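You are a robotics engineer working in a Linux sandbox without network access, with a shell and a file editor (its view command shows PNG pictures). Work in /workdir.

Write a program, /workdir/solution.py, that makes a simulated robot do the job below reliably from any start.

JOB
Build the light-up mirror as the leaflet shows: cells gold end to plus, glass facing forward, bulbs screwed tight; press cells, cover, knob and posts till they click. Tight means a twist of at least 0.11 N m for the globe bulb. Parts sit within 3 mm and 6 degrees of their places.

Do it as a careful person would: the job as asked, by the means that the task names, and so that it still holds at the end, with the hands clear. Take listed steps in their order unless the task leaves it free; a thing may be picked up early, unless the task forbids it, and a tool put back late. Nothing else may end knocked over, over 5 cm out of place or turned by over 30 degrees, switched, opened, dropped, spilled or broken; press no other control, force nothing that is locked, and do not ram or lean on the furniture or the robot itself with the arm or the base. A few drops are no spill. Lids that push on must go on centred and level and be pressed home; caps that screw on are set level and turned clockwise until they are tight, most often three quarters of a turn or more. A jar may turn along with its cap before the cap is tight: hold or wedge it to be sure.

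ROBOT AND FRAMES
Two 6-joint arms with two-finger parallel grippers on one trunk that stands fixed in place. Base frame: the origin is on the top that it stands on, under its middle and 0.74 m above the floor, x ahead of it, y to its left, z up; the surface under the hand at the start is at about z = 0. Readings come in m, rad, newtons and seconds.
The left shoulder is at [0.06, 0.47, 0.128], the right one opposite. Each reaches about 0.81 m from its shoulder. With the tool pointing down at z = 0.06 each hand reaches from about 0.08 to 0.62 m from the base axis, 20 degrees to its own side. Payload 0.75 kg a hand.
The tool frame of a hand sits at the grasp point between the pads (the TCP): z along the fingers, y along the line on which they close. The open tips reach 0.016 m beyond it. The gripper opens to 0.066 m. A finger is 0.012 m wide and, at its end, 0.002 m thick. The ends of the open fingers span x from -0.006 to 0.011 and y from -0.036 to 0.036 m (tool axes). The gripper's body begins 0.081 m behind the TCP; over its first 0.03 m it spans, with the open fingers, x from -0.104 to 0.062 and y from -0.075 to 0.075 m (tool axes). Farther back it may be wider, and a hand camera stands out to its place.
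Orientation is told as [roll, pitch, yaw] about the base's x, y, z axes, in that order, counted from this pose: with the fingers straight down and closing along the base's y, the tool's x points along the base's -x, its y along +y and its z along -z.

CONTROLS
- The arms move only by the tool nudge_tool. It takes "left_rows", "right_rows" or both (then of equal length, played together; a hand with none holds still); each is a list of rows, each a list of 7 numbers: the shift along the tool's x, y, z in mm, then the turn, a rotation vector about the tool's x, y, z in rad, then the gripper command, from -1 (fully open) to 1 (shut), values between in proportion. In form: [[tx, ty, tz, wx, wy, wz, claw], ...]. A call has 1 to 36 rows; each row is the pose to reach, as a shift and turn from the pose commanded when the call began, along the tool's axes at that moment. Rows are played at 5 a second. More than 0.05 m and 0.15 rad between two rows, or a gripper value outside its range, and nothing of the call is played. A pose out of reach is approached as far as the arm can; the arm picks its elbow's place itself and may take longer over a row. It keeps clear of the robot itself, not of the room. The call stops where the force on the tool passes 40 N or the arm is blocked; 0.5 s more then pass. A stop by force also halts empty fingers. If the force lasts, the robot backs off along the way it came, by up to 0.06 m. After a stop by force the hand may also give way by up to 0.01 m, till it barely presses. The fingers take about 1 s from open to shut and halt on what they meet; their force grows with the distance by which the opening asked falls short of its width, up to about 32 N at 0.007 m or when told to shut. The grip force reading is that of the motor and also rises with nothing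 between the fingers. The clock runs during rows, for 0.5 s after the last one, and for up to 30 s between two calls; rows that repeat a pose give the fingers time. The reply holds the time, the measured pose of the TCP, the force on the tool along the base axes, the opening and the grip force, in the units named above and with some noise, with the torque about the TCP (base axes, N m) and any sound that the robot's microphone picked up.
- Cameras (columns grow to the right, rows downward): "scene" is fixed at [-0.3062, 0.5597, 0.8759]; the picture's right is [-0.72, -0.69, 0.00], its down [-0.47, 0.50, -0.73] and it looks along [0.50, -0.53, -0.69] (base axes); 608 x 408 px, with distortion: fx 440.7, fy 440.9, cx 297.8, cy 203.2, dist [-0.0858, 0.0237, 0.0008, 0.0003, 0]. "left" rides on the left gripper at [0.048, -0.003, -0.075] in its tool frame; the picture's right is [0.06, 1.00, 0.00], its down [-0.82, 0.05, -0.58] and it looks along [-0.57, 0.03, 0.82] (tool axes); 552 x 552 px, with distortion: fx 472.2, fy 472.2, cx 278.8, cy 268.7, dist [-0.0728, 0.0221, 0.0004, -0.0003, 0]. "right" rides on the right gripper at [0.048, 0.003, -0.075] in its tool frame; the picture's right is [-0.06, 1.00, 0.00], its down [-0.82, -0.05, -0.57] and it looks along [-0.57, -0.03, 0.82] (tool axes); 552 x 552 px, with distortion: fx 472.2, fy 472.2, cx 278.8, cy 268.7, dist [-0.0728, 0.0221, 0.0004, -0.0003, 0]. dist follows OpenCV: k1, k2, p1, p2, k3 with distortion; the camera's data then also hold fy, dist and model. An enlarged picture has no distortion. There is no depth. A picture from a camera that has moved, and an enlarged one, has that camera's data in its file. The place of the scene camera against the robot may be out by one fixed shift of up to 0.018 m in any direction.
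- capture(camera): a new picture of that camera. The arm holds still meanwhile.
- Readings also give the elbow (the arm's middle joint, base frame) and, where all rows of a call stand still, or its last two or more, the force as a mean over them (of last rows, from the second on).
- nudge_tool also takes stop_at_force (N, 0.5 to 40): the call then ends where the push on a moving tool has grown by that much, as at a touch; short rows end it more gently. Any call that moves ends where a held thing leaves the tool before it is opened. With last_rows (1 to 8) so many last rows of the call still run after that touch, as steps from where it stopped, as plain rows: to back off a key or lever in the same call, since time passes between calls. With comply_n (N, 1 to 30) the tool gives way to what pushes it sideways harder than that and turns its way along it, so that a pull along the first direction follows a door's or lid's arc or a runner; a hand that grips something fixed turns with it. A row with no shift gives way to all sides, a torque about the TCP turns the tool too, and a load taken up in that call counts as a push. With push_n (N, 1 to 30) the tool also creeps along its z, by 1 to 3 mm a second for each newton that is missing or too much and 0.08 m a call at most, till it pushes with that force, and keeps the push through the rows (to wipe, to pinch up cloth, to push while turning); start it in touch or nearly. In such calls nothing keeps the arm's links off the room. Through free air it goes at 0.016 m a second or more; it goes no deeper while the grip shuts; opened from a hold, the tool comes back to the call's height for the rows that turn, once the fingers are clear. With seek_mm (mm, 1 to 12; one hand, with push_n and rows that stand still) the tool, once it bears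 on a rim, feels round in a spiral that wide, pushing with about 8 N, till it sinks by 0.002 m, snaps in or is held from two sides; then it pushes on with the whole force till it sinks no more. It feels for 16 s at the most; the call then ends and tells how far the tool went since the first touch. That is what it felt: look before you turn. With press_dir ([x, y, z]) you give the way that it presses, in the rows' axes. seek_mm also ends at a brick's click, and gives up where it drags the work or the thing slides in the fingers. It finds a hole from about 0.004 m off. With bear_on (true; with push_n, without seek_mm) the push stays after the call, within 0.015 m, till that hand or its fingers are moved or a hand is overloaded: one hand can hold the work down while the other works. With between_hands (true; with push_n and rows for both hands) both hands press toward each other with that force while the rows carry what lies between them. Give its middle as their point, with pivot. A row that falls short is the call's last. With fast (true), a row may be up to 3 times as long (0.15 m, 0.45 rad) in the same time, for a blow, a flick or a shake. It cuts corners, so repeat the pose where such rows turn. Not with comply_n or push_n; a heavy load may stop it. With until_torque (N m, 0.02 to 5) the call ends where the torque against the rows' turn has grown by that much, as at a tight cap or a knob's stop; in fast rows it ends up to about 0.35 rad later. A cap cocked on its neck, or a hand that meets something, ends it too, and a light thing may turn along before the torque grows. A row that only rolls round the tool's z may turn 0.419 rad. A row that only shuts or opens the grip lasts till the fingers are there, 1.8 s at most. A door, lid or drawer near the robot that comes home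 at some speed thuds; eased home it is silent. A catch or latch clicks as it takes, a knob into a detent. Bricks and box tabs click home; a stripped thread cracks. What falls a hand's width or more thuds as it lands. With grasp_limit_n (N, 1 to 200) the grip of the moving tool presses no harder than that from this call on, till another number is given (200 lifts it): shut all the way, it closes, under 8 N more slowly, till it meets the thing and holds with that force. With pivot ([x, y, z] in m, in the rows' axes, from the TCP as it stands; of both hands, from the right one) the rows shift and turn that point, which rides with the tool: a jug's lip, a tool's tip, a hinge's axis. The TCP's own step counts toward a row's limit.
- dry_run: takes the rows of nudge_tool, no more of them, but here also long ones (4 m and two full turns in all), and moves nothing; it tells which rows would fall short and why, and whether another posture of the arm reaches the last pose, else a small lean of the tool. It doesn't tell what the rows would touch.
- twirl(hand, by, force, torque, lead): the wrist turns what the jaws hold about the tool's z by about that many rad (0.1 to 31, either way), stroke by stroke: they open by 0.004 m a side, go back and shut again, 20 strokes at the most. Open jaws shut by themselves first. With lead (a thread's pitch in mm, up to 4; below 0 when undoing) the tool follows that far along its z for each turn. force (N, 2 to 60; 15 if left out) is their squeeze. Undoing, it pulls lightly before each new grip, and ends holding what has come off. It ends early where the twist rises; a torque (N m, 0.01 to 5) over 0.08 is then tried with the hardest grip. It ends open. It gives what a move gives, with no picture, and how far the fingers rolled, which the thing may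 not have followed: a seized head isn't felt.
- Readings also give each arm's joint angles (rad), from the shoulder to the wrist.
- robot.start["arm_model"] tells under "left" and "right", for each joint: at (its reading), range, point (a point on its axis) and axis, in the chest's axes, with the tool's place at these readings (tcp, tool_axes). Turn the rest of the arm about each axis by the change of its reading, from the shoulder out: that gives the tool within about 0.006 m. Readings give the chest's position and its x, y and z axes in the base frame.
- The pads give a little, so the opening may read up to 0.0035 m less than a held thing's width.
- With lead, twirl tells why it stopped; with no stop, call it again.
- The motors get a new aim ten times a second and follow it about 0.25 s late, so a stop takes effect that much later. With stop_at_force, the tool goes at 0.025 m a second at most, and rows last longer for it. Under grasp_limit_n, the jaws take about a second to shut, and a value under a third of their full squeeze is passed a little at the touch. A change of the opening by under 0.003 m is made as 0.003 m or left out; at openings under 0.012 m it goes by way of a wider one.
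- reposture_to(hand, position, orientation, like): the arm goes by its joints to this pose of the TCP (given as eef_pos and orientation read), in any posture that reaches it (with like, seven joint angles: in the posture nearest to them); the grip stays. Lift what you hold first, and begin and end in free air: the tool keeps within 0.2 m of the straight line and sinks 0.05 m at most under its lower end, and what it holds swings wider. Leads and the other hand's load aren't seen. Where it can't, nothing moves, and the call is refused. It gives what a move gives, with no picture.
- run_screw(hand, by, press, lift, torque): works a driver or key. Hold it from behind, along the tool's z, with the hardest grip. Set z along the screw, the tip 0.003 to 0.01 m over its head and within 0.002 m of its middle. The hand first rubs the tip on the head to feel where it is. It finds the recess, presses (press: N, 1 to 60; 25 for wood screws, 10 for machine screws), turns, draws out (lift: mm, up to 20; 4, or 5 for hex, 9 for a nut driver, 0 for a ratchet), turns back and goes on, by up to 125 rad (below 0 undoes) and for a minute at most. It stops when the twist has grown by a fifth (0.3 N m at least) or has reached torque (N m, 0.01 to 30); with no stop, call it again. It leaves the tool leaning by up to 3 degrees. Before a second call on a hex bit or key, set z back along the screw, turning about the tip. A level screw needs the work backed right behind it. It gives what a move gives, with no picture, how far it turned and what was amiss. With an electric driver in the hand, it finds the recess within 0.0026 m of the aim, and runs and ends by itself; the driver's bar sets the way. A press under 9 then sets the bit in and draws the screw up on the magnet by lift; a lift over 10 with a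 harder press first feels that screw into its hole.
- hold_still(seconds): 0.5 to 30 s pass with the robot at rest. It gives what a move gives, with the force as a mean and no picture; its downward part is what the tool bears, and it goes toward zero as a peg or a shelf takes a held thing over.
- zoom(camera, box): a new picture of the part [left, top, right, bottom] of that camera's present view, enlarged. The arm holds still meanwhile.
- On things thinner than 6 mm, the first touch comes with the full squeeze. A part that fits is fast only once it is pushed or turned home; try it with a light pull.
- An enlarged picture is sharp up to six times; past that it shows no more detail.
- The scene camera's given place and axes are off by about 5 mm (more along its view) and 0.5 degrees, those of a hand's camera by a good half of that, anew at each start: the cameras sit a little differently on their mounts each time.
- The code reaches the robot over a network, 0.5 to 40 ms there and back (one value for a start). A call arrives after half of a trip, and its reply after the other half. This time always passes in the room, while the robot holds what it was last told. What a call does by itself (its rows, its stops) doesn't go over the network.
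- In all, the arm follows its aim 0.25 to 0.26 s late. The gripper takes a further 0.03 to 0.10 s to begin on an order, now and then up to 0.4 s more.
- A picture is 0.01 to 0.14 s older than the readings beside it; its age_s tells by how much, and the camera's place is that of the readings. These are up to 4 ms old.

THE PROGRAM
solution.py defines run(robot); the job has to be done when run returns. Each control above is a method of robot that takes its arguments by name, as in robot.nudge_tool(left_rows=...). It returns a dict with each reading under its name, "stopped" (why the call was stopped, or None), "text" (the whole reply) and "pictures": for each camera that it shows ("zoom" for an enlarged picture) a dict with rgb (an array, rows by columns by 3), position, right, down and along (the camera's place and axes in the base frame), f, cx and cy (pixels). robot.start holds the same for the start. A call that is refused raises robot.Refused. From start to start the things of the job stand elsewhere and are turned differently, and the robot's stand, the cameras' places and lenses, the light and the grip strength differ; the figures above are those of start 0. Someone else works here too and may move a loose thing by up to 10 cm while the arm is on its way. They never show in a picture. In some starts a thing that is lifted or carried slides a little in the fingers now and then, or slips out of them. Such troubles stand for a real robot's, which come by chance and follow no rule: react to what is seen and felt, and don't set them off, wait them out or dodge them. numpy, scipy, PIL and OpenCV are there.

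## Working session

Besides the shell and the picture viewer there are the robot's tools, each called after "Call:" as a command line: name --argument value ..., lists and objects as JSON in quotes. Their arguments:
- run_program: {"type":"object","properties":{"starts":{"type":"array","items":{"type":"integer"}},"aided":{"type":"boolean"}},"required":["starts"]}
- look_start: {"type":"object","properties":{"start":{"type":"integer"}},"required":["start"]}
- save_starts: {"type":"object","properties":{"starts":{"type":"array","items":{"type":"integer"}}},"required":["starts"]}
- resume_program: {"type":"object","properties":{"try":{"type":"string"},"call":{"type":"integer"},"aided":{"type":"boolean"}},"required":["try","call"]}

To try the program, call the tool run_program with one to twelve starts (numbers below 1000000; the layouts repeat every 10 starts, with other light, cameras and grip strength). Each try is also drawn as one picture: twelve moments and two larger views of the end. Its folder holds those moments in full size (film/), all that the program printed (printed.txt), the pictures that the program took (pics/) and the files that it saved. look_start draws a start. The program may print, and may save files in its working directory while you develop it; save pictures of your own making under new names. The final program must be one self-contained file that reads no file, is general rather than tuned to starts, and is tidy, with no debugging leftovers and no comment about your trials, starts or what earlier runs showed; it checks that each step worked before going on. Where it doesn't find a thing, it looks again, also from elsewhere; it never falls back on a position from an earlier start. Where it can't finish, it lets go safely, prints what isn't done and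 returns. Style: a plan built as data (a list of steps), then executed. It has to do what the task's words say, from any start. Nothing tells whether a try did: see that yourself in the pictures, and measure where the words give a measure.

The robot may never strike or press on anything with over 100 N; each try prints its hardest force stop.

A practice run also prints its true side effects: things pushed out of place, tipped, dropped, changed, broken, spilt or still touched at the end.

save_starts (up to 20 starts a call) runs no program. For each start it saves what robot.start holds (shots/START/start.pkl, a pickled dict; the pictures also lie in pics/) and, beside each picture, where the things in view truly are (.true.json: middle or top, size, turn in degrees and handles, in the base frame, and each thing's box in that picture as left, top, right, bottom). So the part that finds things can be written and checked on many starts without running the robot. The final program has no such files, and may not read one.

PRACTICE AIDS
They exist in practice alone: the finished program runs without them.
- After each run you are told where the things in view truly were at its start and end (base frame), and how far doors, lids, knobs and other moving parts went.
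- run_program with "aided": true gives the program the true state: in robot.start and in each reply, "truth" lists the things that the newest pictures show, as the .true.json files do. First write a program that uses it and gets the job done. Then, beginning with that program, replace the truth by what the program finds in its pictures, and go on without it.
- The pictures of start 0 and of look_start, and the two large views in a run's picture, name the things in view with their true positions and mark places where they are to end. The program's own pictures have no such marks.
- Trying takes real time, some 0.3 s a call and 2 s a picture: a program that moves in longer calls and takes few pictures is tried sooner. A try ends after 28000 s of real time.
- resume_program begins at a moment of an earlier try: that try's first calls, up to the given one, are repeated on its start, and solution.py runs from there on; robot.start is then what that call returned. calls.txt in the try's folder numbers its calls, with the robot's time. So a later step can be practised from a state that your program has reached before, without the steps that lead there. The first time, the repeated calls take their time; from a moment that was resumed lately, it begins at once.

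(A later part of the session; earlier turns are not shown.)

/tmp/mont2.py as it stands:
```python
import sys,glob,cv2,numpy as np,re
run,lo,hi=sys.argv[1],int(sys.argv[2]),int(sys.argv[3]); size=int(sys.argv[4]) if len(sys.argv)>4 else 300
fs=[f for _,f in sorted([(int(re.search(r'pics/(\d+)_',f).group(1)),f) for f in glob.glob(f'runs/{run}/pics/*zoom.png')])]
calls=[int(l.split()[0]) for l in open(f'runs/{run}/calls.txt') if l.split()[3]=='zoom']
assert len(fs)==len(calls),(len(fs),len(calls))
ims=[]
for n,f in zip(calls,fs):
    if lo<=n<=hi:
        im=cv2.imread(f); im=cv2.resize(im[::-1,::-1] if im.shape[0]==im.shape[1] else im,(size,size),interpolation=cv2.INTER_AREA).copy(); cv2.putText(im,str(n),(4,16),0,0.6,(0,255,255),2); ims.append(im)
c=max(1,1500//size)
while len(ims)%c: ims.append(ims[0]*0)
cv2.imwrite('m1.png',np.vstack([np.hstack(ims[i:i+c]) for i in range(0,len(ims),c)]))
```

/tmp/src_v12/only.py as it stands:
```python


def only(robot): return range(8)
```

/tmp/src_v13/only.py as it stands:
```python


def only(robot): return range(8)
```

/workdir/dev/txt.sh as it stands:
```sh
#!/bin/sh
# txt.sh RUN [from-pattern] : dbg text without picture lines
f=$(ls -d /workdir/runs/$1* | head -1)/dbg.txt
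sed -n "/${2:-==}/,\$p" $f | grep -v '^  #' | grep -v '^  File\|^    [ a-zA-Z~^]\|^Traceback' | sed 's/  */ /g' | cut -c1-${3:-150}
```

```bash
cd /workdir; sed -n 125,270p runs/043_start124/calls.txt | cut -c1-130; python /tmp/mont2.py 043_start124 128 262 250
```

```text
125 305.6 s hold_still
126 305.6 s zoom
127 306.4 s zoom
128 312.5 s nudge_tool
129 313.6 s hold_still
130 314.6 s hold_still
131 314.6 s zoom
132 318.0 s hold_still
133 319.0 s hold_still
134 319.1 s zoom
135 323.1 s nudge_tool
136 326.6 s nudge_tool
137 327.7 s hold_still
138 327.7 s zoom
139 331.6 s hold_still
140 331.6 s zoom
141 335.5 s nudge_tool
142 339.1 s nudge_tool
143 340.1 s hold_still
144 340.1 s zoom
145 341.6 s hold_still
146 342.6 s hold_still
147 342.6 s zoom
148 348.9 s nudge_tool
149 349.9 s hold_still
150 349.9 s zoom
151 350.4 s zoom
152 356.9 s nudge_tool
153 360.5 s nudge_tool
154 361.5 s hold_still
155 361.5 s zoom
156 362.9 s hold_still
157 364.0 s hold_still
158 364.0 s zoom
159 370.6 s nudge_tool
160 371.7 s hold_still
161 371.7 s zoom
162 375.8 s hold_still
163 375.9 s zoom
164 380.0 s nudge_tool
165 383.5 s nudge_tool
166 387.1 s nudge_tool
167 388.1 s hold_still
168 388.1 s zoom
169 389.7 s hold_still
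170 390.7 s hold_still
171 391.7 s hold_still
172 391.8 s zoom
173 398.6 s nudge_tool
174 399.6 s hold_still
175 399.6 s zoom
176 401.0 s hold_still
177 401.1 s zoom
178 407.6 s nudge_tool
179 408.7 s hold_still
180 408.7 s zoom
181 410.2 s hold_still
182 410.2 s zoom
183 416.6 s nudge_tool
184 417.6 s hold_still
185 417.6 s zoom
186 421.3 s hold_still
187 421.3 s zoom
188 425.2 s nudge_tool
189 428.7 s nudge_tool
190 432.3 s nudge_tool
191 433.3 s hold_still
192 433.3 s zoom
193 434.7 s hold_still
194 434.7 s zoom
195 440.6 s nudge_tool
196 441.6 s hold_still
197 441.6 s zoom
198 442.0 s zoom
199 447.9 s nudge_tool
200 448.9 s hold_still
201 449.0 s zoom
202 450.4 s hold_still
203 450.4 s zoom
204 456.3 s nudge_tool
205 457.4 s hold_still
206 457.4 s zoom
207 458.7 s hold_still
208 458.8 s zoom
209 465.6 s nudge_tool
210 466.6 s hold_still
211 466.6 s zoom
212 468.0 s hold_still
213 468.0 s zoom
214 473.7 s nudge_tool
215 477.3 s nudge_tool
216 478.3 s hold_still
217 478.3 s zoom
218 478.7 s zoom
219 482.2 s nudge_tool
220 483.5 s nudge_tool
221 485.2 s nudge_tool
222 486.2 s nudge_tool
223 487.2 s hold_still
224 487.2 s zoom
225 491.2 s nudge_tool
226 492.5 s nudge_tool
227 493.6 s nudge_tool
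228 494.8 s nudge_tool
229 495.7 s nudge_tool
230 497.3 s nudge_tool
231 498.2 s nudge_tool
232 499.2 s hold_still
233 499.3 s zoom
234 500.0 s zoom
235 501.3 s nudge_tool
236 503.7 s nudge_tool
237 504.7 s nudge_tool
238 509.1 s nudge_tool
239 513.4 s nudge_tool
240 514.4 s hold_still
241 514.5 s zoom
242 519.8 s nudge_tool
243 520.8 s hold_still
244 521.9 s hold_still
245 521.9 s zoom
246 528.3 s nudge_tool
247 529.3 s hold_still
248 529.4 s zoom
249 531.2 s zoom
250 535.6 s nudge_tool
251 536.6 s hold_still
252 536.6 s zoom
253 541.8 s nudge_tool
254 542.9 s hold_still
255 542.9 s zoom
256 546.9 s nudge_tool
257 547.9 s hold_still
258 547.9 s zoom
259 549.6 s zoom
260 583.5 s nudge_tool
261 584.6 s hold_still
262 584.6 s zoom
263 590.3 s nudge_tool
264 591.4 s hold_still
265 591.4 s zoom
266 595.0 s nudge_tool
267 596.0 s hold_still
268 596.1 s zoom
269 598.6 s nudge_tool
270 599.6 s hold_still
```

View /workdir/m1.png

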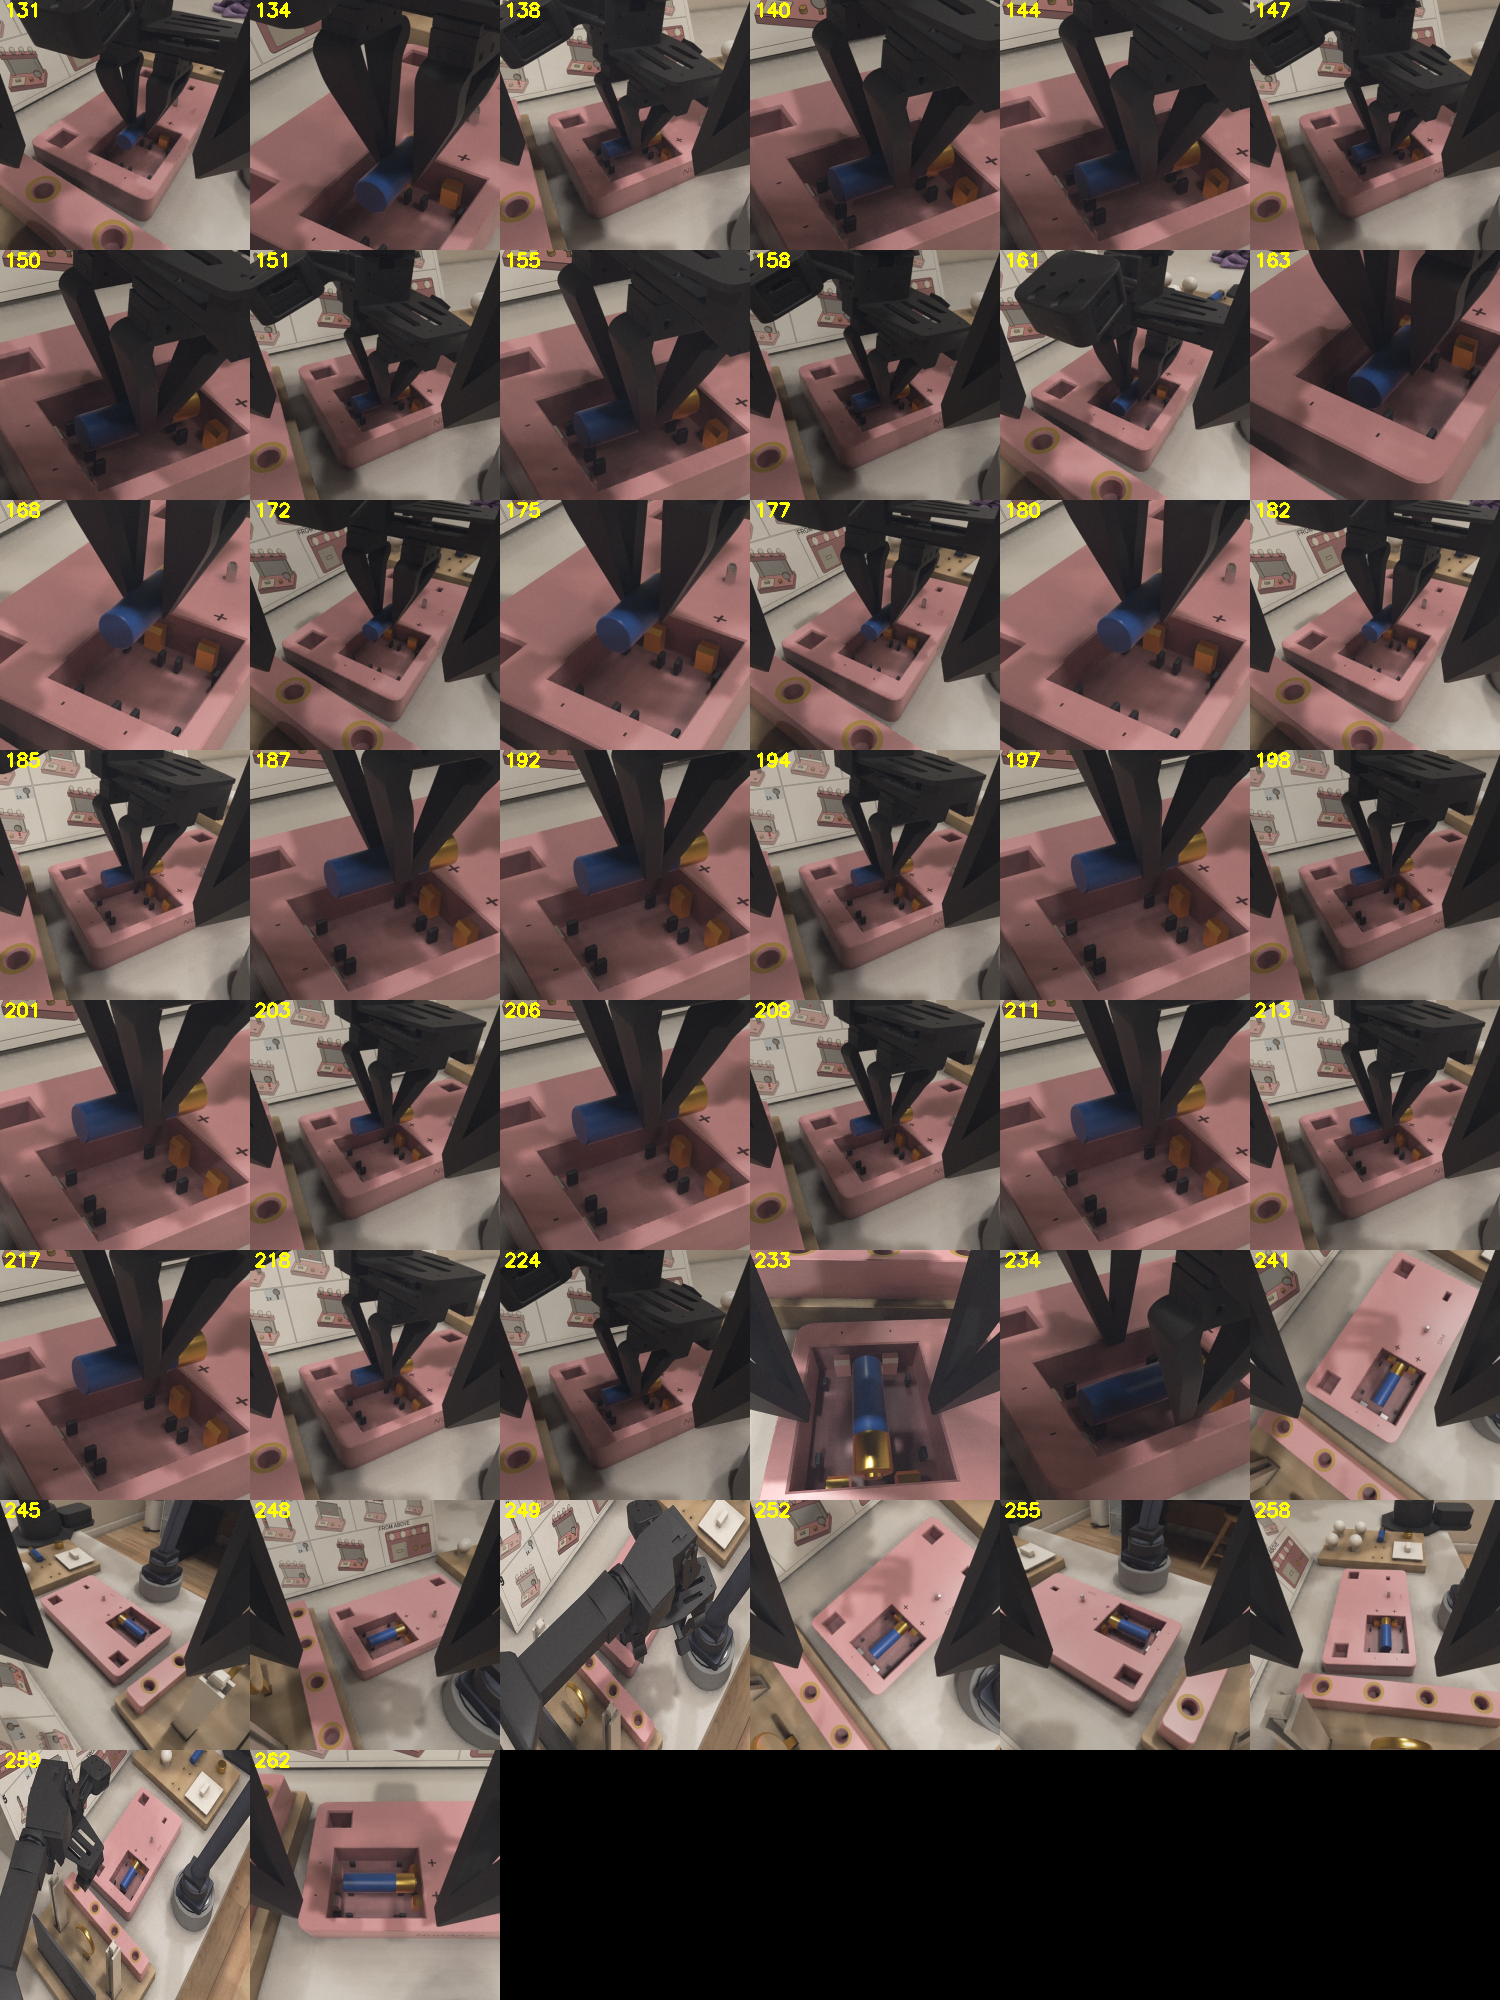

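```bash
cd /workdir; python /tmp/mont2.py 043_start124 210 236 375; cat src/dbg.py | head -140; sed -n 1,60p src/s2_kit.py
```

```text
import pickle, time, os, traceback
np.set_printoptions(precision=2, suppress=True, linewidth=170)
DBG = dict(n=0, tag='', log=[], keep=False, dir='.')
def overlay(vision, picture, sights=None):
    im = picture.rgb[..., ::-1].copy()
    for t in ([t for t in vision.things if t.known] + [t for t in (sights or {}) if t not in vision.things]):
        m = vision.visible(picture, t, t.pose)[0]
        if m.sum() < 2: continue
        px = vision.trace(picture, t, t.pose, m)[1].round().astype(int)
        im[px[:, 1], px[:, 0]] = (0, 255, 0) if sights is None or sights[t].good else (0, 0, 255)
    return im if picture.camera.name == 'scene' else im[::-1, ::-1].copy()
def said(sights): return ' '.join(f'{t.name[:6]}:{s.length:.0f}/{s.edges:.2f}/{s.colour:.2f}' + ('' if s.good else '!') for t, s in sights.items() if s.length > 0)
def record(vision, picture, sights, what=''):
    DBG['n'] += 1; n = DBG['n']
    ok, jpg = cv2.imencode('.jpg', overlay(vision, picture, sights), [1, 90])
    cam = picture.camera
    DBG['log'].append(dict(n=n, tag=DBG['tag'], what=what, cam=cam.name, over=jpg, raw=cv2.imencode('.png', picture.rgb)[1] if DBG['keep'] else cv2.imencode('.jpg', picture.rgb, [1, 93])[1],
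        f=picture.focal, c=picture.centre, pose=cam.pose, text=said(sights or {}),
        things=[(t.name, t.pose, sights[t].good if sights else None, getattr(t.parent, 'name', getattr(t.parent, 'side', None))) for t in vision.things if t.known],
        arms=[(a.pose, a.width, a.joints) for a in vision.arms], truth=DBG.get('last', {}).get('truth'), call=vision.cell.robot.n))
    note(f'  #{n} {cam.name[0]} {what}', said(sights or {}))
_fit, _acq = Vision.fit, Vision.acquire
def fit_(self, picture, things=None, start=None, widest=14):
    s = _fit(self, picture, things, start, widest)
    if not DBG.get('in'): record(self, picture, s)
    return s
def acq_(self, picture, things, *a, **k):
    DBG['in'] = True; t = time.time()
    r = _acq(self, picture, things, *a, **k); DBG['in'] = False
    if r or not k.get('bar', a[5] if len(a) > 5 else 0): record(self, picture, defaultdict(Sight, {t: self.judge(picture, t) for t in things if t.known}), f'acquire {things[0].name} {r:.2f} {time.time()-t:.0f}s')
    return r
Vision.fit, Vision.acquire = fit_, acq_
_cal = Cell.calibrate
def cal_(self, arm):
    DBG['in'] = True; _cal(self, arm); DBG['in'] = False
Cell.calibrate = cal_
def calsum():
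    c = sorted(DBG.pop('cal'), key=lambda r: -r[0]); best = c[0]
    other = next((r for r in c if norm(r[1] - best[1]) > 1.5), c[-1])
    return f"{best[0]:.2f} {best[1].round(1)} x{sum(norm(r[1] - best[1]) < 0.7 for r in c)} next {other[0]:.2f} {other[1].round(1)}"
def show(m): return np.r_[m[:3, 3], rotation_vector(m) / DEG].round(1)
TXT = []
def dump():
    pickle.dump(DBG.get('calls'), open(DBG['dir'] + '/calls.pkl', 'wb'))
    pickle.dump(DBG['log'], open(DBG['dir'] + '/log.pkl', 'wb')); open(DBG['dir'] + '/dbg.txt', 'w').write('\n'.join(TXT) + '\n')
_call = Cell.call
def call_(self, control, **k):
    r = _call(self, control, **k)
    if control != 'zoom': DBG['reply'] = r
    for a in self.arms:
        if a.side + '_rows' in k and a.command is not None:
            row = k[a.side + '_rows'][-1]; _, piv, ax = a._chain(a.joints); m = a._chain(a.joints)[0]
            J = np.c_[np.cross(ax, m[:3, 3] - piv) / 1000, ax]
            DBG.setdefault('calls', []).append(dict(n=self.robot.n, tag=DBG['tag'], side=a.side, cmd=a._invert(a.command @ pose(row[:3], row[3:6]), a.joints), q=a.joints, aim=a.aim, rows=len(k[a.side + '_rows']),
                tau=J @ np.r_[r[a.side + '_ft_force'], r[a.side + '_wrist_torque']], F=r[a.side + '_ft_force'], J=J))
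    odd = {a: b for a, b in r.items() if not any(w in a for w in ('eef', 'orient', 'force', 'torque', 'width', 'joint', 'elbow', 'chest', 'clock', 'text', 'pictures', 'truth', 'arm_model', 'allow', 'so far', 'stopped in')) and b}
    if control == 'zoom': odd = {a: b for a, b in odd.items() if a == 'heard'}
    if odd: note('   !', self.robot.n, control, {a: b for a, b in odd.items() if not a.startswith('stop') or a == 'stopped'})
    return r
Cell.call = call_
_print = print
def note(*a):
    if len(a) == 1 and a[0] is None: return
    s = ' '.join(str(np.round(x, 2)) if isinstance(x, float) else str(x) for x in a); TXT.append(s.replace('array', ''))
    if DBG.get('echo'): _print(TXT[-1])
def print(*a): note('PRINT', *a); _print(*a)
class Counter:
    def __init__(self, robot, start, n): self.robot, self.start, self.n, self.Refused = robot, start, n, robot.Refused
    def __getattr__(self, name):
        def f(**k):
            self.n += 1
            DBG['last'] = getattr(self.robot, name)(**k)
            return DBG['last']
        return f
ARMKEYS = 'joints aim lag trend command drag opening adrift width'.split()
def save_state(cell, k):
    nodes = cell.things + cell.arms + [cell.table]
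    st = {a: b for a, b in cell.robot.start.items() if a != 'pictures'}
    st['pictures'] = {n: {**p, 'rgb': p['rgb'].shape} if not isinstance(p['rgb'], tuple) else p for n, p in cell.robot.start['pictures'].items()}
    DBG.setdefault('states', {})[k] = dict(call=cell.robot.n, start=st, mean=cell.belief.mean.copy(), cov=cell.belief.cov.astype(np.float64).copy(),
        things=[(t.link.anchor.copy(), t.known, nodes.index(t.parent) if t.parent else None) for t in cell.things],
        arms=[{a: np.copy(getattr(arm, a)) if isinstance(getattr(arm, a), np.ndarray) else getattr(arm, a) for a in ARMKEYS} for arm in cell.arms],
        backdrop=[(p, s.corners) for p, s in cell.backdrop], casts=[np.median(c.casts, 0) for c in (cell.scene, *(a.camera for a in cell.arms))])
    pickle.dump(DBG['states'], open(DBG['dir'] + '/states.pkl', 'wb'))
def restore(cell, S):
    nodes = cell.things + cell.arms + [cell.table]
    cell.belief.mean, cell.belief.cov = S['mean'], S['cov']
    for t, (a, k, p) in zip(cell.things, S['things']): t.link.anchor, t.known, t.parent = a, k, (None if p is None else nodes[p])
    for arm, d in zip(cell.arms, S['arms']): arm.__dict__.update(d)
    cell.backdrop = [(p, Solid(c)) for p, c in S['backdrop']]
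    for c, v in zip((cell.scene, *(a.camera for a in cell.arms)), S.get('casts', ())): c.casts = [v]
STATE = None
def only(robot): return range(17)
_attempt, _bearings, _assign, _run = Fitting.attempt, get_bearings, assign, run
def attempt_(self):
    cell, k = self.cell, DBG['fittings'].index(self)
    if not self.tries: save_state(cell, k)
    DBG['tag'] = f"{k}{self.part.name}"; note('==', k, self.part.name, self.action, 'call', cell.robot.n, DBG.get('reply', {}).get('clock'))
    _attempt(self)
    if self.done: save_state(cell, k + 1)
    dump()
Fitting.attempt = attempt_
def assign(cell):
    DBG['fittings'] = fs = _assign(cell)
    for k, f in enumerate(fs): f.finished = bool(STATE and k < STATE['k'])
    return [f for k, f in enumerate(fs) if k in only(cell.robot) and not f.finished]
def get_bearings(cell):
    DBG['cell'] = cell
    if STATE: restore(cell, STATE)
    else: _bearings(cell); note([show(h.pose) for h in cell.holders])
def run(robot):
    t = time.time(); start, n = robot.start, 0
    if STATE:
        start, n = dict(STATE['start']), STATE['call']
        start['pictures'] = {a: {**p, 'rgb': np.zeros(p['rgb'], np.uint8)} for a, p in start['pictures'].items()}
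    try: _run(Counter(robot, start, n))
    except Exception as e: TXT.append(traceback.format_exc()); _print('EXC', DBG['tag'], repr(e))
    _print('real', int(time.time() - t), 'pics', DBG['n']); dump()
def tell(job, w):
    arm = job.arm; r = DBG['reply']
    return f"{w} j6 {arm.joints[5]:.2f} T {r[arm.side + '_wrist_torque'][2]} w {arm.width:.1f} {arm.pose[:3, 3] - (job.part.pose @ job.grasp)[:3, 3]}"
def keep_hunt(hunt, place):
    H = DBG.setdefault('hunts', [])
    H.append(dict(tag=DBG['tag'], name=hunt.part.name, pose=place, truth=DBG.get('last', {}).get('truth'), holders=[h.pose for h in hunt.cell.holders], nests=[h.pose @ p for h, p in hunt.cell.nests[hunt.part.name]], views=DBG.pop('views')))
    pickle.dump(H, open(DBG['dir'] + '/hunts.pkl', 'wb')); return len(H) - 1
_add = Hunt.add
def add_(self, picture):
    _add(self, picture); p, bodies, blots = self.views[-1]
    DBG.setdefault('views', []).append(dict(jpg=cv2.imencode('.jpg', p.rgb, [1, 96])[1], f=p.focal, cx=p.centre[0], cy=p.centre[1], pose=p.camera.pose, cast=p.cast, truth=DBG.get('last', {}).get('truth'), blots=blots.astype(np.float32),
        bodies=[(m, [(s.corners.astype(np.float32), s.openings) for s in solids]) for m, solids in bodies]))
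Hunt.add = add_


# ---------------------------------------------------------------- the kit
# A part's frame has the axes of the finished mirror: x to its back, y to the left, z up.

def slab(shape, half_x, half_y, top, rounding, openings=(), bottom=0.3):
    """A plate with rounded corners and softened edges."""
    outline = []
    for k in (1, -1):
        x, y = half_x - rounding - 1, half_y - rounding - 1
        shape.rod((k * (half_x - 1), -y, top - 1), (k * (half_x - 1), y, top - 1), 1)
        shape.rod((-x, k * (half_y - 1), top - 1), (x, k * (half_y - 1), top - 1), 1)
        for j in (1, -1):
            centre = np.array([k * (half_x - rounding), j * (half_y - rounding), 0])
            for angle in np.arange(4) * 30 * DEG:
                outline.append(centre + rounding * np.array([k * np.cos(angle), j * np.sin(angle), 0]))
    shape.rectangle((0, 0, bottom), half_x - 0.2, half_y - 0.2, rounding + 1)
    shape.solids.append(Solid(outline + [p + Z * top for p in outline], openings))


def plinth_shape():
    s = Shape(2.0, ())
    bay, holes = (-25, 62, 34, 40), [(45, 100, 10.3, 12.3), (45, -100, 10.3, 12.3), (-30, -92, 3.3, 6.3)]
    slab(s, 70, 125, 30, 10, [(x, y, a + 1.5, b + 1.5) for x, y, a, b in [bay] + holes])
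    for (x, y, a, b), wide, deep in [(bay, 1, 1)] + [(hole, 1.5, 2) for hole in holes]:
        s.rectangle((x, y, 30 - deep), a, b)
        s.rectangle((x, y, 30), a + wide, b + wide)
    for x in (-40.5, -9.5):
        for side in (0.75, -0.75):
            for k in (1, -1):
                s.line((x + side, 11 + k, 30), (x + side, 11 + 4 * k, 30))
                s.line((x + k, 11 + side, 30), (x + 4 * k, 11 + side, 30))
    s.cylinder((-30, -30, 32), (-30, -30, 41), 3)
    s.paint("pink", (-64, -45, -15, 20, 64), np.linspace(-116, 0, 6), 30.2)
    s.paint("pink", (-64, 22, 64), np.linspace(20, 116, 5), 30.2)
    return s


def tray_shape(half_x=135, half_y=90, top=22, rounding=5):
    s = Shape(2.5, ())
    slab(s, half_x, half_y, top, rounding)
    s.paint("wood", np.linspace(8 - half_x, half_x - 8, 10), np.linspace(5 - half_y, half_y - 5, 6), top + 0.2)
    return s


def cell_shape(radius=8.9, minus=32.3, band=-14.2, plus=-30.7):
    s = Shape(axis=Y)
    s.cylinder((0, plus, 0), (0, minus, 0), radius)
    for y, inset in ((minus, 0.3), (band, 0), (plus, 0.3)):
        s.ring((0, y, 0), radius - inset, Y)
    for angle in np.arange(8) * 45 * DEG:
        x, z = 9.1 * np.cos(angle), 9.1 * np.sin(angle)
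        s.paint("blue", x, np.linspace(-8, 28, 5), z)
        s.paint("gold", x, (-28, -23, -18), z)
    return s


def cover_shape(under=6.5, top=8.5, grip_x=6, grip_y=15.6, height=22, skirt_x=33.7, skirt_y=39.7, chamfer=1.5):
    s = Shape()
    s.block((-37, -43, under), (37, 43, top), 2)
```

View /workdir/m1.png

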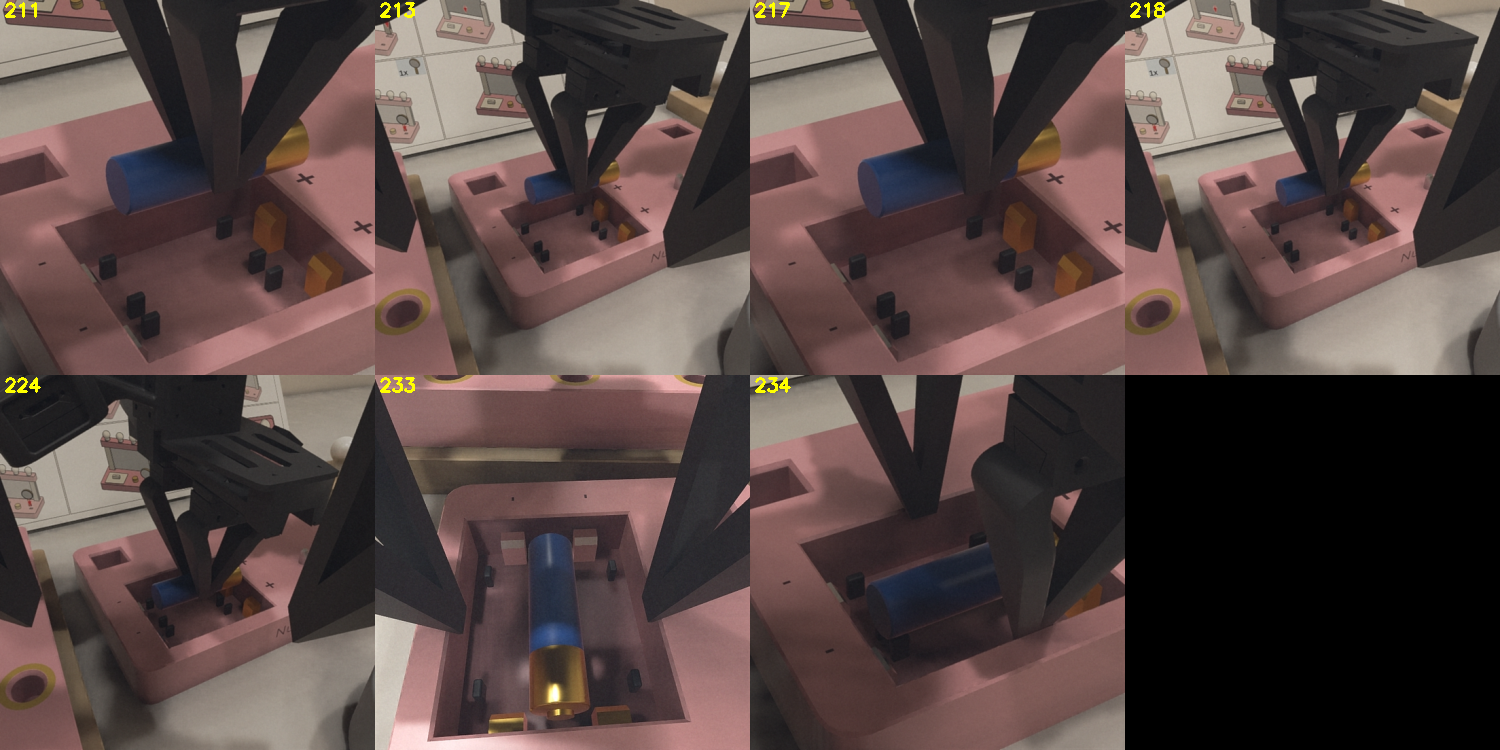

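```bash
cd /workdir; printf '\n\ndef only(robot): return range(2)\nDBG["keep"] = True\nTRIES = 2\n' > src/only.py; sh build.sh src/dbg.py src/only.py; tail -3 solution.py; cat build.sh; grep -n "class Sight" -A45 src/s1_core.py
```

```text
def only(robot): return range(2)
DBG["keep"] = True
TRIES = 2
#!/bin/sh
# build.sh            -> final solution.py ; build.sh a.py b.py -> with dev files appended
cd /workdir
if [ $# -eq 0 ]; then cat src/s[0-9]_*.py | grep -v '^ *note(' > solution.py; else cat src/s[0-9]_*.py "$@" > solution.py; fi
414:class Sight:
415-    """How well a picture bears out a thing's believed pose."""
416-    length: float = 0.0     # pixels of outline in view
417-    edges: float = 0.0      # the share of them that lies on edges
418-    colour: float = 1.0     # the share of its coloured spots that have their colour
419-
420-    @property
421-    def quality(self):
422-        return self.edges * (0.4 + 0.6 * self.colour)
423-
424-    @property
425-    def good(self):
426-        return self.sure or (self.length > 40 and self.edges > 0.42 and self.colour > 0.4)
427-
428-    @property
429-    def sure(self):
430-        return self.length > 40 and self.edges > 0.72
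431-
432-    @property
433-    def doubtful(self):
434-        return self.length > 100 and self.edges < 0.6
435-
436-
437-class Vision:
438-    """Takes pictures and corrects the belief by them."""
439-
440-    def __init__(self, cell):
441-        self.cell, self.belief, self.arms, self.things = cell, cell.belief, cell.arms, cell.things
442-
443-    def snap(self, camera, focus=None, span=None):
444-        """A picture of the whole view, or of about span mm round the point focus."""
445-        low, high = np.zeros(2), camera.size
446-        if focus is not None:
447-            point = apply(inverse(camera.pose), focus)
448-            share = np.clip(span * camera.focal / max(point[2], 1) / camera.size.min(), 0.2, 1)
449-            middle = point[:2] / max(point[2], 1) * camera.focal + camera.centre
450-            size = np.round(camera.size * share)
451-            low = np.clip(np.round(middle - size / 2), 0, camera.size - size)
452-            high = low + size
453-        self.cell.come_to_rest()
454-        reply = self.cell.call("zoom", camera=camera.name, box=[int(v) for v in (*low, *high)])
455-        return Picture(camera, reply["pictures"]["zoom"])
456-
457-    def _in_view(self, picture, thing, place, point_sets):
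458-        """For each set of points of a thing at that place: which are in the picture and not hidden."""
459-        camera = picture.camera.pose
```

Call:
run_program --starts '[124]' --aided true

```text
start 124: the program ran to its end; ended at 612 s after 271 calls; force stops 0; side effects: none; picture: runs/044_start124/film.png
truly, at the start (base frame, m): mirror panel middle [0.146, 0.301, 0.066], turned -4.0 degrees; bulb rail middle [0.137, 0.177, 0.04], turned -4.0 degrees; round magnifier middle [0.141, 0.239, 0.055], turned -4.0 degrees; blue cell middle [0.169, -0.218, 0.031], turned -95.0 degrees; blue cell middle [0.162, -0.303, 0.031], turned -95.0 degrees; battery cover middle [0.094, -0.219, 0.033], turned -95.0 degrees; dimmer knob middle [0.087, -0.309, 0.031], turned -95.0 degrees; grooved post middle [0.057, 0.245, 0.084], turned -94.0 degrees; grooved post middle [0.226, 0.233, 0.084], turned -94.0 degrees; globe bulb middle [0.227, -0.225, 0.035], turned -95.0 degrees; globe bulb middle [0.22, -0.305, 0.035], turned -95.0 degrees; globe bulb middle [0.287, -0.23, 0.035], turned -95.0 degrees; globe bulb middle [0.28, -0.31, 0.035], turned -95.0 degrees; bulb holder middle [0.179, -0.262, 0.014], turned -95.0 degrees; frame holder middle [0.141, 0.239, 0.012], turned -94.0 degrees
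truly, at the end (base frame, m): mirror panel middle [0.146, 0.301, 0.066], turned -4.0 degrees; bulb rail middle [0.137, 0.177, 0.04], turned -4.0 degrees; round magnifier middle [0.141, 0.239, 0.055], turned -4.0 degrees; blue cell middle [0.167, 0.061, 0.021], turned -90.0 degrees; blue cell middle [0.162, -0.301, 0.031], turned -95.0 degrees; battery cover middle [0.097, -0.217, 0.033], turned -95.0 degrees; dimmer knob middle [0.089, -0.307, 0.031], turned -95.0 degrees; grooved post middle [0.057, 0.245, 0.084], turned -94.0 degrees; grooved post middle [0.226, 0.233, 0.084], turned -94.0 degrees; globe bulb middle [0.23, -0.223, 0.035], turned -95.0 degrees; globe bulb middle [0.223, -0.303, 0.035], turned -95.0 degrees; globe bulb middle [0.29, -0.228, 0.035], turned -95.0 degrees; globe bulb middle [0.283, -0.308, 0.035], turned -95.0 degrees; bulb holder middle [0.181, -0.259, 0.014], turned -95.0 degrees; frame holder middle [0.141, 0.239, 0.012], turned -94.0 degrees
cell: it did not stay in its seat
cell: it did not click
giving up: the cell cannot be fitted
not done: press cell, press cell
real 606 pics 108
```

```bash
cd /workdir; sh dev/txt.sh 044_start124 '' 190 | grep -v '^ *File\|^ *self\.\|^ *~\|^ *raise\|^Trace' | head -230
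```

```text
== 0 cell press call 103 285.4
grasp right 0/0 1.08 36 [ -0. 2.5 12. 127.3 -127.3 -0. ] [-9.5 62. 15. 0. 0. 0. ]
 steady [-0.49 -1.99 -1.93] [-3.15 4.19 4.13 1.37 0.32 -8.9 ]
 steady [-0.78 -0.62 -1.07] [-0.44 0.42 4.15 3.44 -3.78 -2.14]
 steady [-0.14 -0.5 -0.1 ] [-2.06 -0.2 0.66 2.8 1.35 -2.92]
fetch miss [-0.03 -0.48 -1.13]
at grasp [-0.31 -0.02 3.23]
held 16.5 [-0.2 1.8 -0.1 0.9 -0.3 -0.4]
held 16.5 [-0.3 2.2 -2.6 0.4 -0.3 -0.1]
held 16.5 [-0.3 2.2 -2.6 0.4 -0.3 -0.1]
held 16.5 [-0.3 2.2 -2.6 0.4 -0.3 -0.1]
 steady [ 0.63 -0.03 -0.41 0.78 -0.03 -0.52] [-0.41 1.92 -1.89 -2.5 1.18 2.61]
 steady [-0.08 -0.37 -0.28 0.08 -0.37 -0.51] [-0.22 2.09 -2.41 0.15 4.04 2.33]
hover [-0.08 -0.48 25.42 0.09 -0.48 25.19] DOUBT
slip 4.97 [ -0. -28. 0.1 0. 0. 0. ]
held 16.5 [-0.3 2. 25.4 0.4 -0.3 -0.1]
 steady [-0.12 -0.18 -0.49 -0.27 -0.18 -0.64] [ 1.1 1.56 -0.77 -1.85 1.22 -0.95]
hover [-0.11 -0.3 25.21 -0.27 -0.3 25.06] DOUBT
held 16.5 [-0.3 2. 25.4 0.4 -0.3 -0.1]
 steady [0.29 0.28 0.25 0.17 0.28 0.1 ] [ 1.36 2.64 -5.24 -3.79 4.2 0.11]
hover [ 0.29 0.05 25.95 0.17 0.05 25.8 ] DOUBT
held 16.5 [-0.3 2. 25.4 0.4 -0.3 -0.1]
held 16.5 [-0.3 2. 25.4 0.4 -0.3 -0.1]
 steady [ 0.21 -0.34 0.38 0.11 -0.34 0.11] [ 0.11 2.56 -5.38 -1.14 6.96 -1.26]
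hover [ 0.2 -0.67 25.88 0.09 -0.67 25.61] DOUBT
held 16.5 [-0.3 2. 25.4 0.4 -0.3 -0.1]
 steady [ 0.03 0.24 0.01 0.05 0.24 -0.12] [ 0.34 2.97 -5.11 -0.73 4.14 0.73]
hover [-0.09 0.12 25.69 0.05 0.12 25.56] DOUBT
held 16.5 [-0.3 2. 25.4 0.4 -0.3 -0.1]
 steady [ 0.26 -0.12 -0.87 0.36 -0.12 -0.69] [-2.55 -1.5 5.24 4.31 -5.79 -1.81]
hover [ 0.25 -0.23 24.84 0.35 -0.23 25.01] DOUBT
held 16.5 [-0.3 2. 25.4 0.4 -0.3 -0.1]
held 16.5 [-0.3 2. 25.4 0.4 -0.3 -0.1]
 steady [-0.05 -0.54 -0.64 -0.05 -0.54 -0.89] [ 1.64 1.6 -0.13 -4.03 1.82 2.56]
hover [-0.05 -0.71 25.04 -0.04 -0.71 24.67] DOUBT
held 16.5 [-0.3 2. 25.4 0.4 -0.3 -0.1]
 steady [-0.44 0.15 0.78 -0.43 0.15 0.96] [-0.11 -2.87 2.16 2.28 -1.78 -0.55]
hover [-0.34 -0.07 26.38 -0.35 -0.08 26.56] DOUBT
held 16.5 [-0.3 2. 25.4 0.4 -0.3 -0.1]
 steady [-0.77 0.64 -1.46 -0.93 0.64 -1.28] [ 1.16 0.55 3.69 1.36 -6.86 -1.43]
 steady [-0.12 0.43 1.17 -0.22 0.43 1.16] [ 1.1 0.49 -4.78 -1.33 4.2 -0.19]
hover [-0.12 0.16 26.95 -0.2 0.16 26.81] DOUBT
held 16.5 [-0.3 2. 25.4 0.4 -0.3 -0.1]
 steady [ 0.11 -0.91 -0.14 0.37 -0.91 -0.25] [ 0.77 -2.18 4.66 -3.62 -1.36 5.56]
 steady [ 0.37 0.52 -0.1 0.51 0.53 -0.09] [ 0.77 1.82 -2.89 -3.28 0.36 3.62]
 steady [0.12 0.34 0.14 0.29 0.34 0.13] [-2.75 2.67 -5.34 5.67 3.93 -1.3 ]
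hover [ 0.12 0.07 25.92 0.3 0.07 25.78] DOUBT
held 16.5 [-0.3 2. 25.4 0.4 -0.3 -0.1]
 steady [-0.22 -0.03 -0.4 -0.08 -0.03 -0.28] [-1.58 -1.02 2.92 4.14 -3.05 -0.33]
hover [-0.21 -0.19 25.38 -0.07 -0.19 25.38] DOUBT
held 16.5 [-0.3 2. 25.4 0.4 -0.3 -0.1]
 steady [ 0.59 -0.63 0.38 0.76 -0.63 0.24] [-2.06 0.09 -1.26 1.34 3.58 0.22]
 steady [-0.85 -0.48 -0.38 -0.84 -0.48 -0.38] [ 0.59 -1.85 4.63 1.78 -2.37 0.36]
 steady [-0.08 0. -0.04 -0.14 0. 0.07] [-0.3 -1.63 2.86 1.15 -2.83 -1.45]
hover [-0.08 -0.11 25.66 -0.15 -0.11 25.77] DOUBT
held 16.5 [-0.3 2. 25.4 0.4 -0.3 -0.1]
 down [ 0.22 0.38 20.19 0.12 0.38 20.5 ] 0.25 []
 down [ 0.3 -0.14 13.6 0.1 -0.14 13.71] -0.24 []
 down [-0.21 0.02 -0.18 -0.49 0.02 -0.11] -0.11 []
held 16.5 [-0.3 2. 25.4 0.4 -0.3 -0.1]
lowered [-0.23 -0.33 -0.22 -0.49 -0.34 -0.15]
press 6 5.05 [-0.05 -1.18 -1.78] []
left [ 0. -0. 0. 0. 0. 0.]
<run_path>.Trouble: it did not stay in its seat

PRINT cell: it did not stay in its seat
== 0 cell press call 235 528.5
 steady [-2.17 1.31 1.84] [ 3.97 -1.42 -3.67 1.62 1.54 -0.46]
 steady [-3.12 0.56 -1.23] [ 4.94 2.69 -0.49 2.8 -0.29 -2.96]
 steady [-1.88 0.82 1.31] [ 4.76 -2.47 0.13 -2.56 -1.16 3.19]
 steady [-1.69 0.6 1.21] [ 4.32 -3. 1.44 -2.54 -1.91 2.69]
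 steady [-1.98 0.07 0.36] [ 3.46 -0.57 -0.09 0.75 2. 0.27]
 steady [-2.19 0.15 -0.06] [ 3.13 0.55 -0.68 2.75 2.1 -3.56]
 steady [-2.21 0.16 -0.62] [ 3.87 0.8 0.82 0.78 -0.16 -1.5 ]
 steady [-1.79 0.98 1.44] [ 3.12 -1.93 -1.34 1.66 -0.27 -0.46]
press 6 17.14 [-5.22 0.84 -0.09] []
press 9 17.67 [-5.19 0.98 -0.01] []
press 12 21.65 [-5.09 1.08 -0.1 ] []
press 15 21.53 [-5.14 1.03 -0.02] []
press 18 25.89 [-5.04 1.03 -0. ] []
press 21 31.39 [-5.04 1.14 -0.1 ] []
press 24 32.35 [-4.94 1.14 -0. ] []
press 27 33.27 [-4.85 1.12 -0.12] []
press 30 35.76 [-4.85 1.23 0. ] []
<run_path>.Trouble: it did not click

PRINT cell: it did not click
PRINT giving up: the cell cannot be fitted
PRINT not done: press cell, press cell
```

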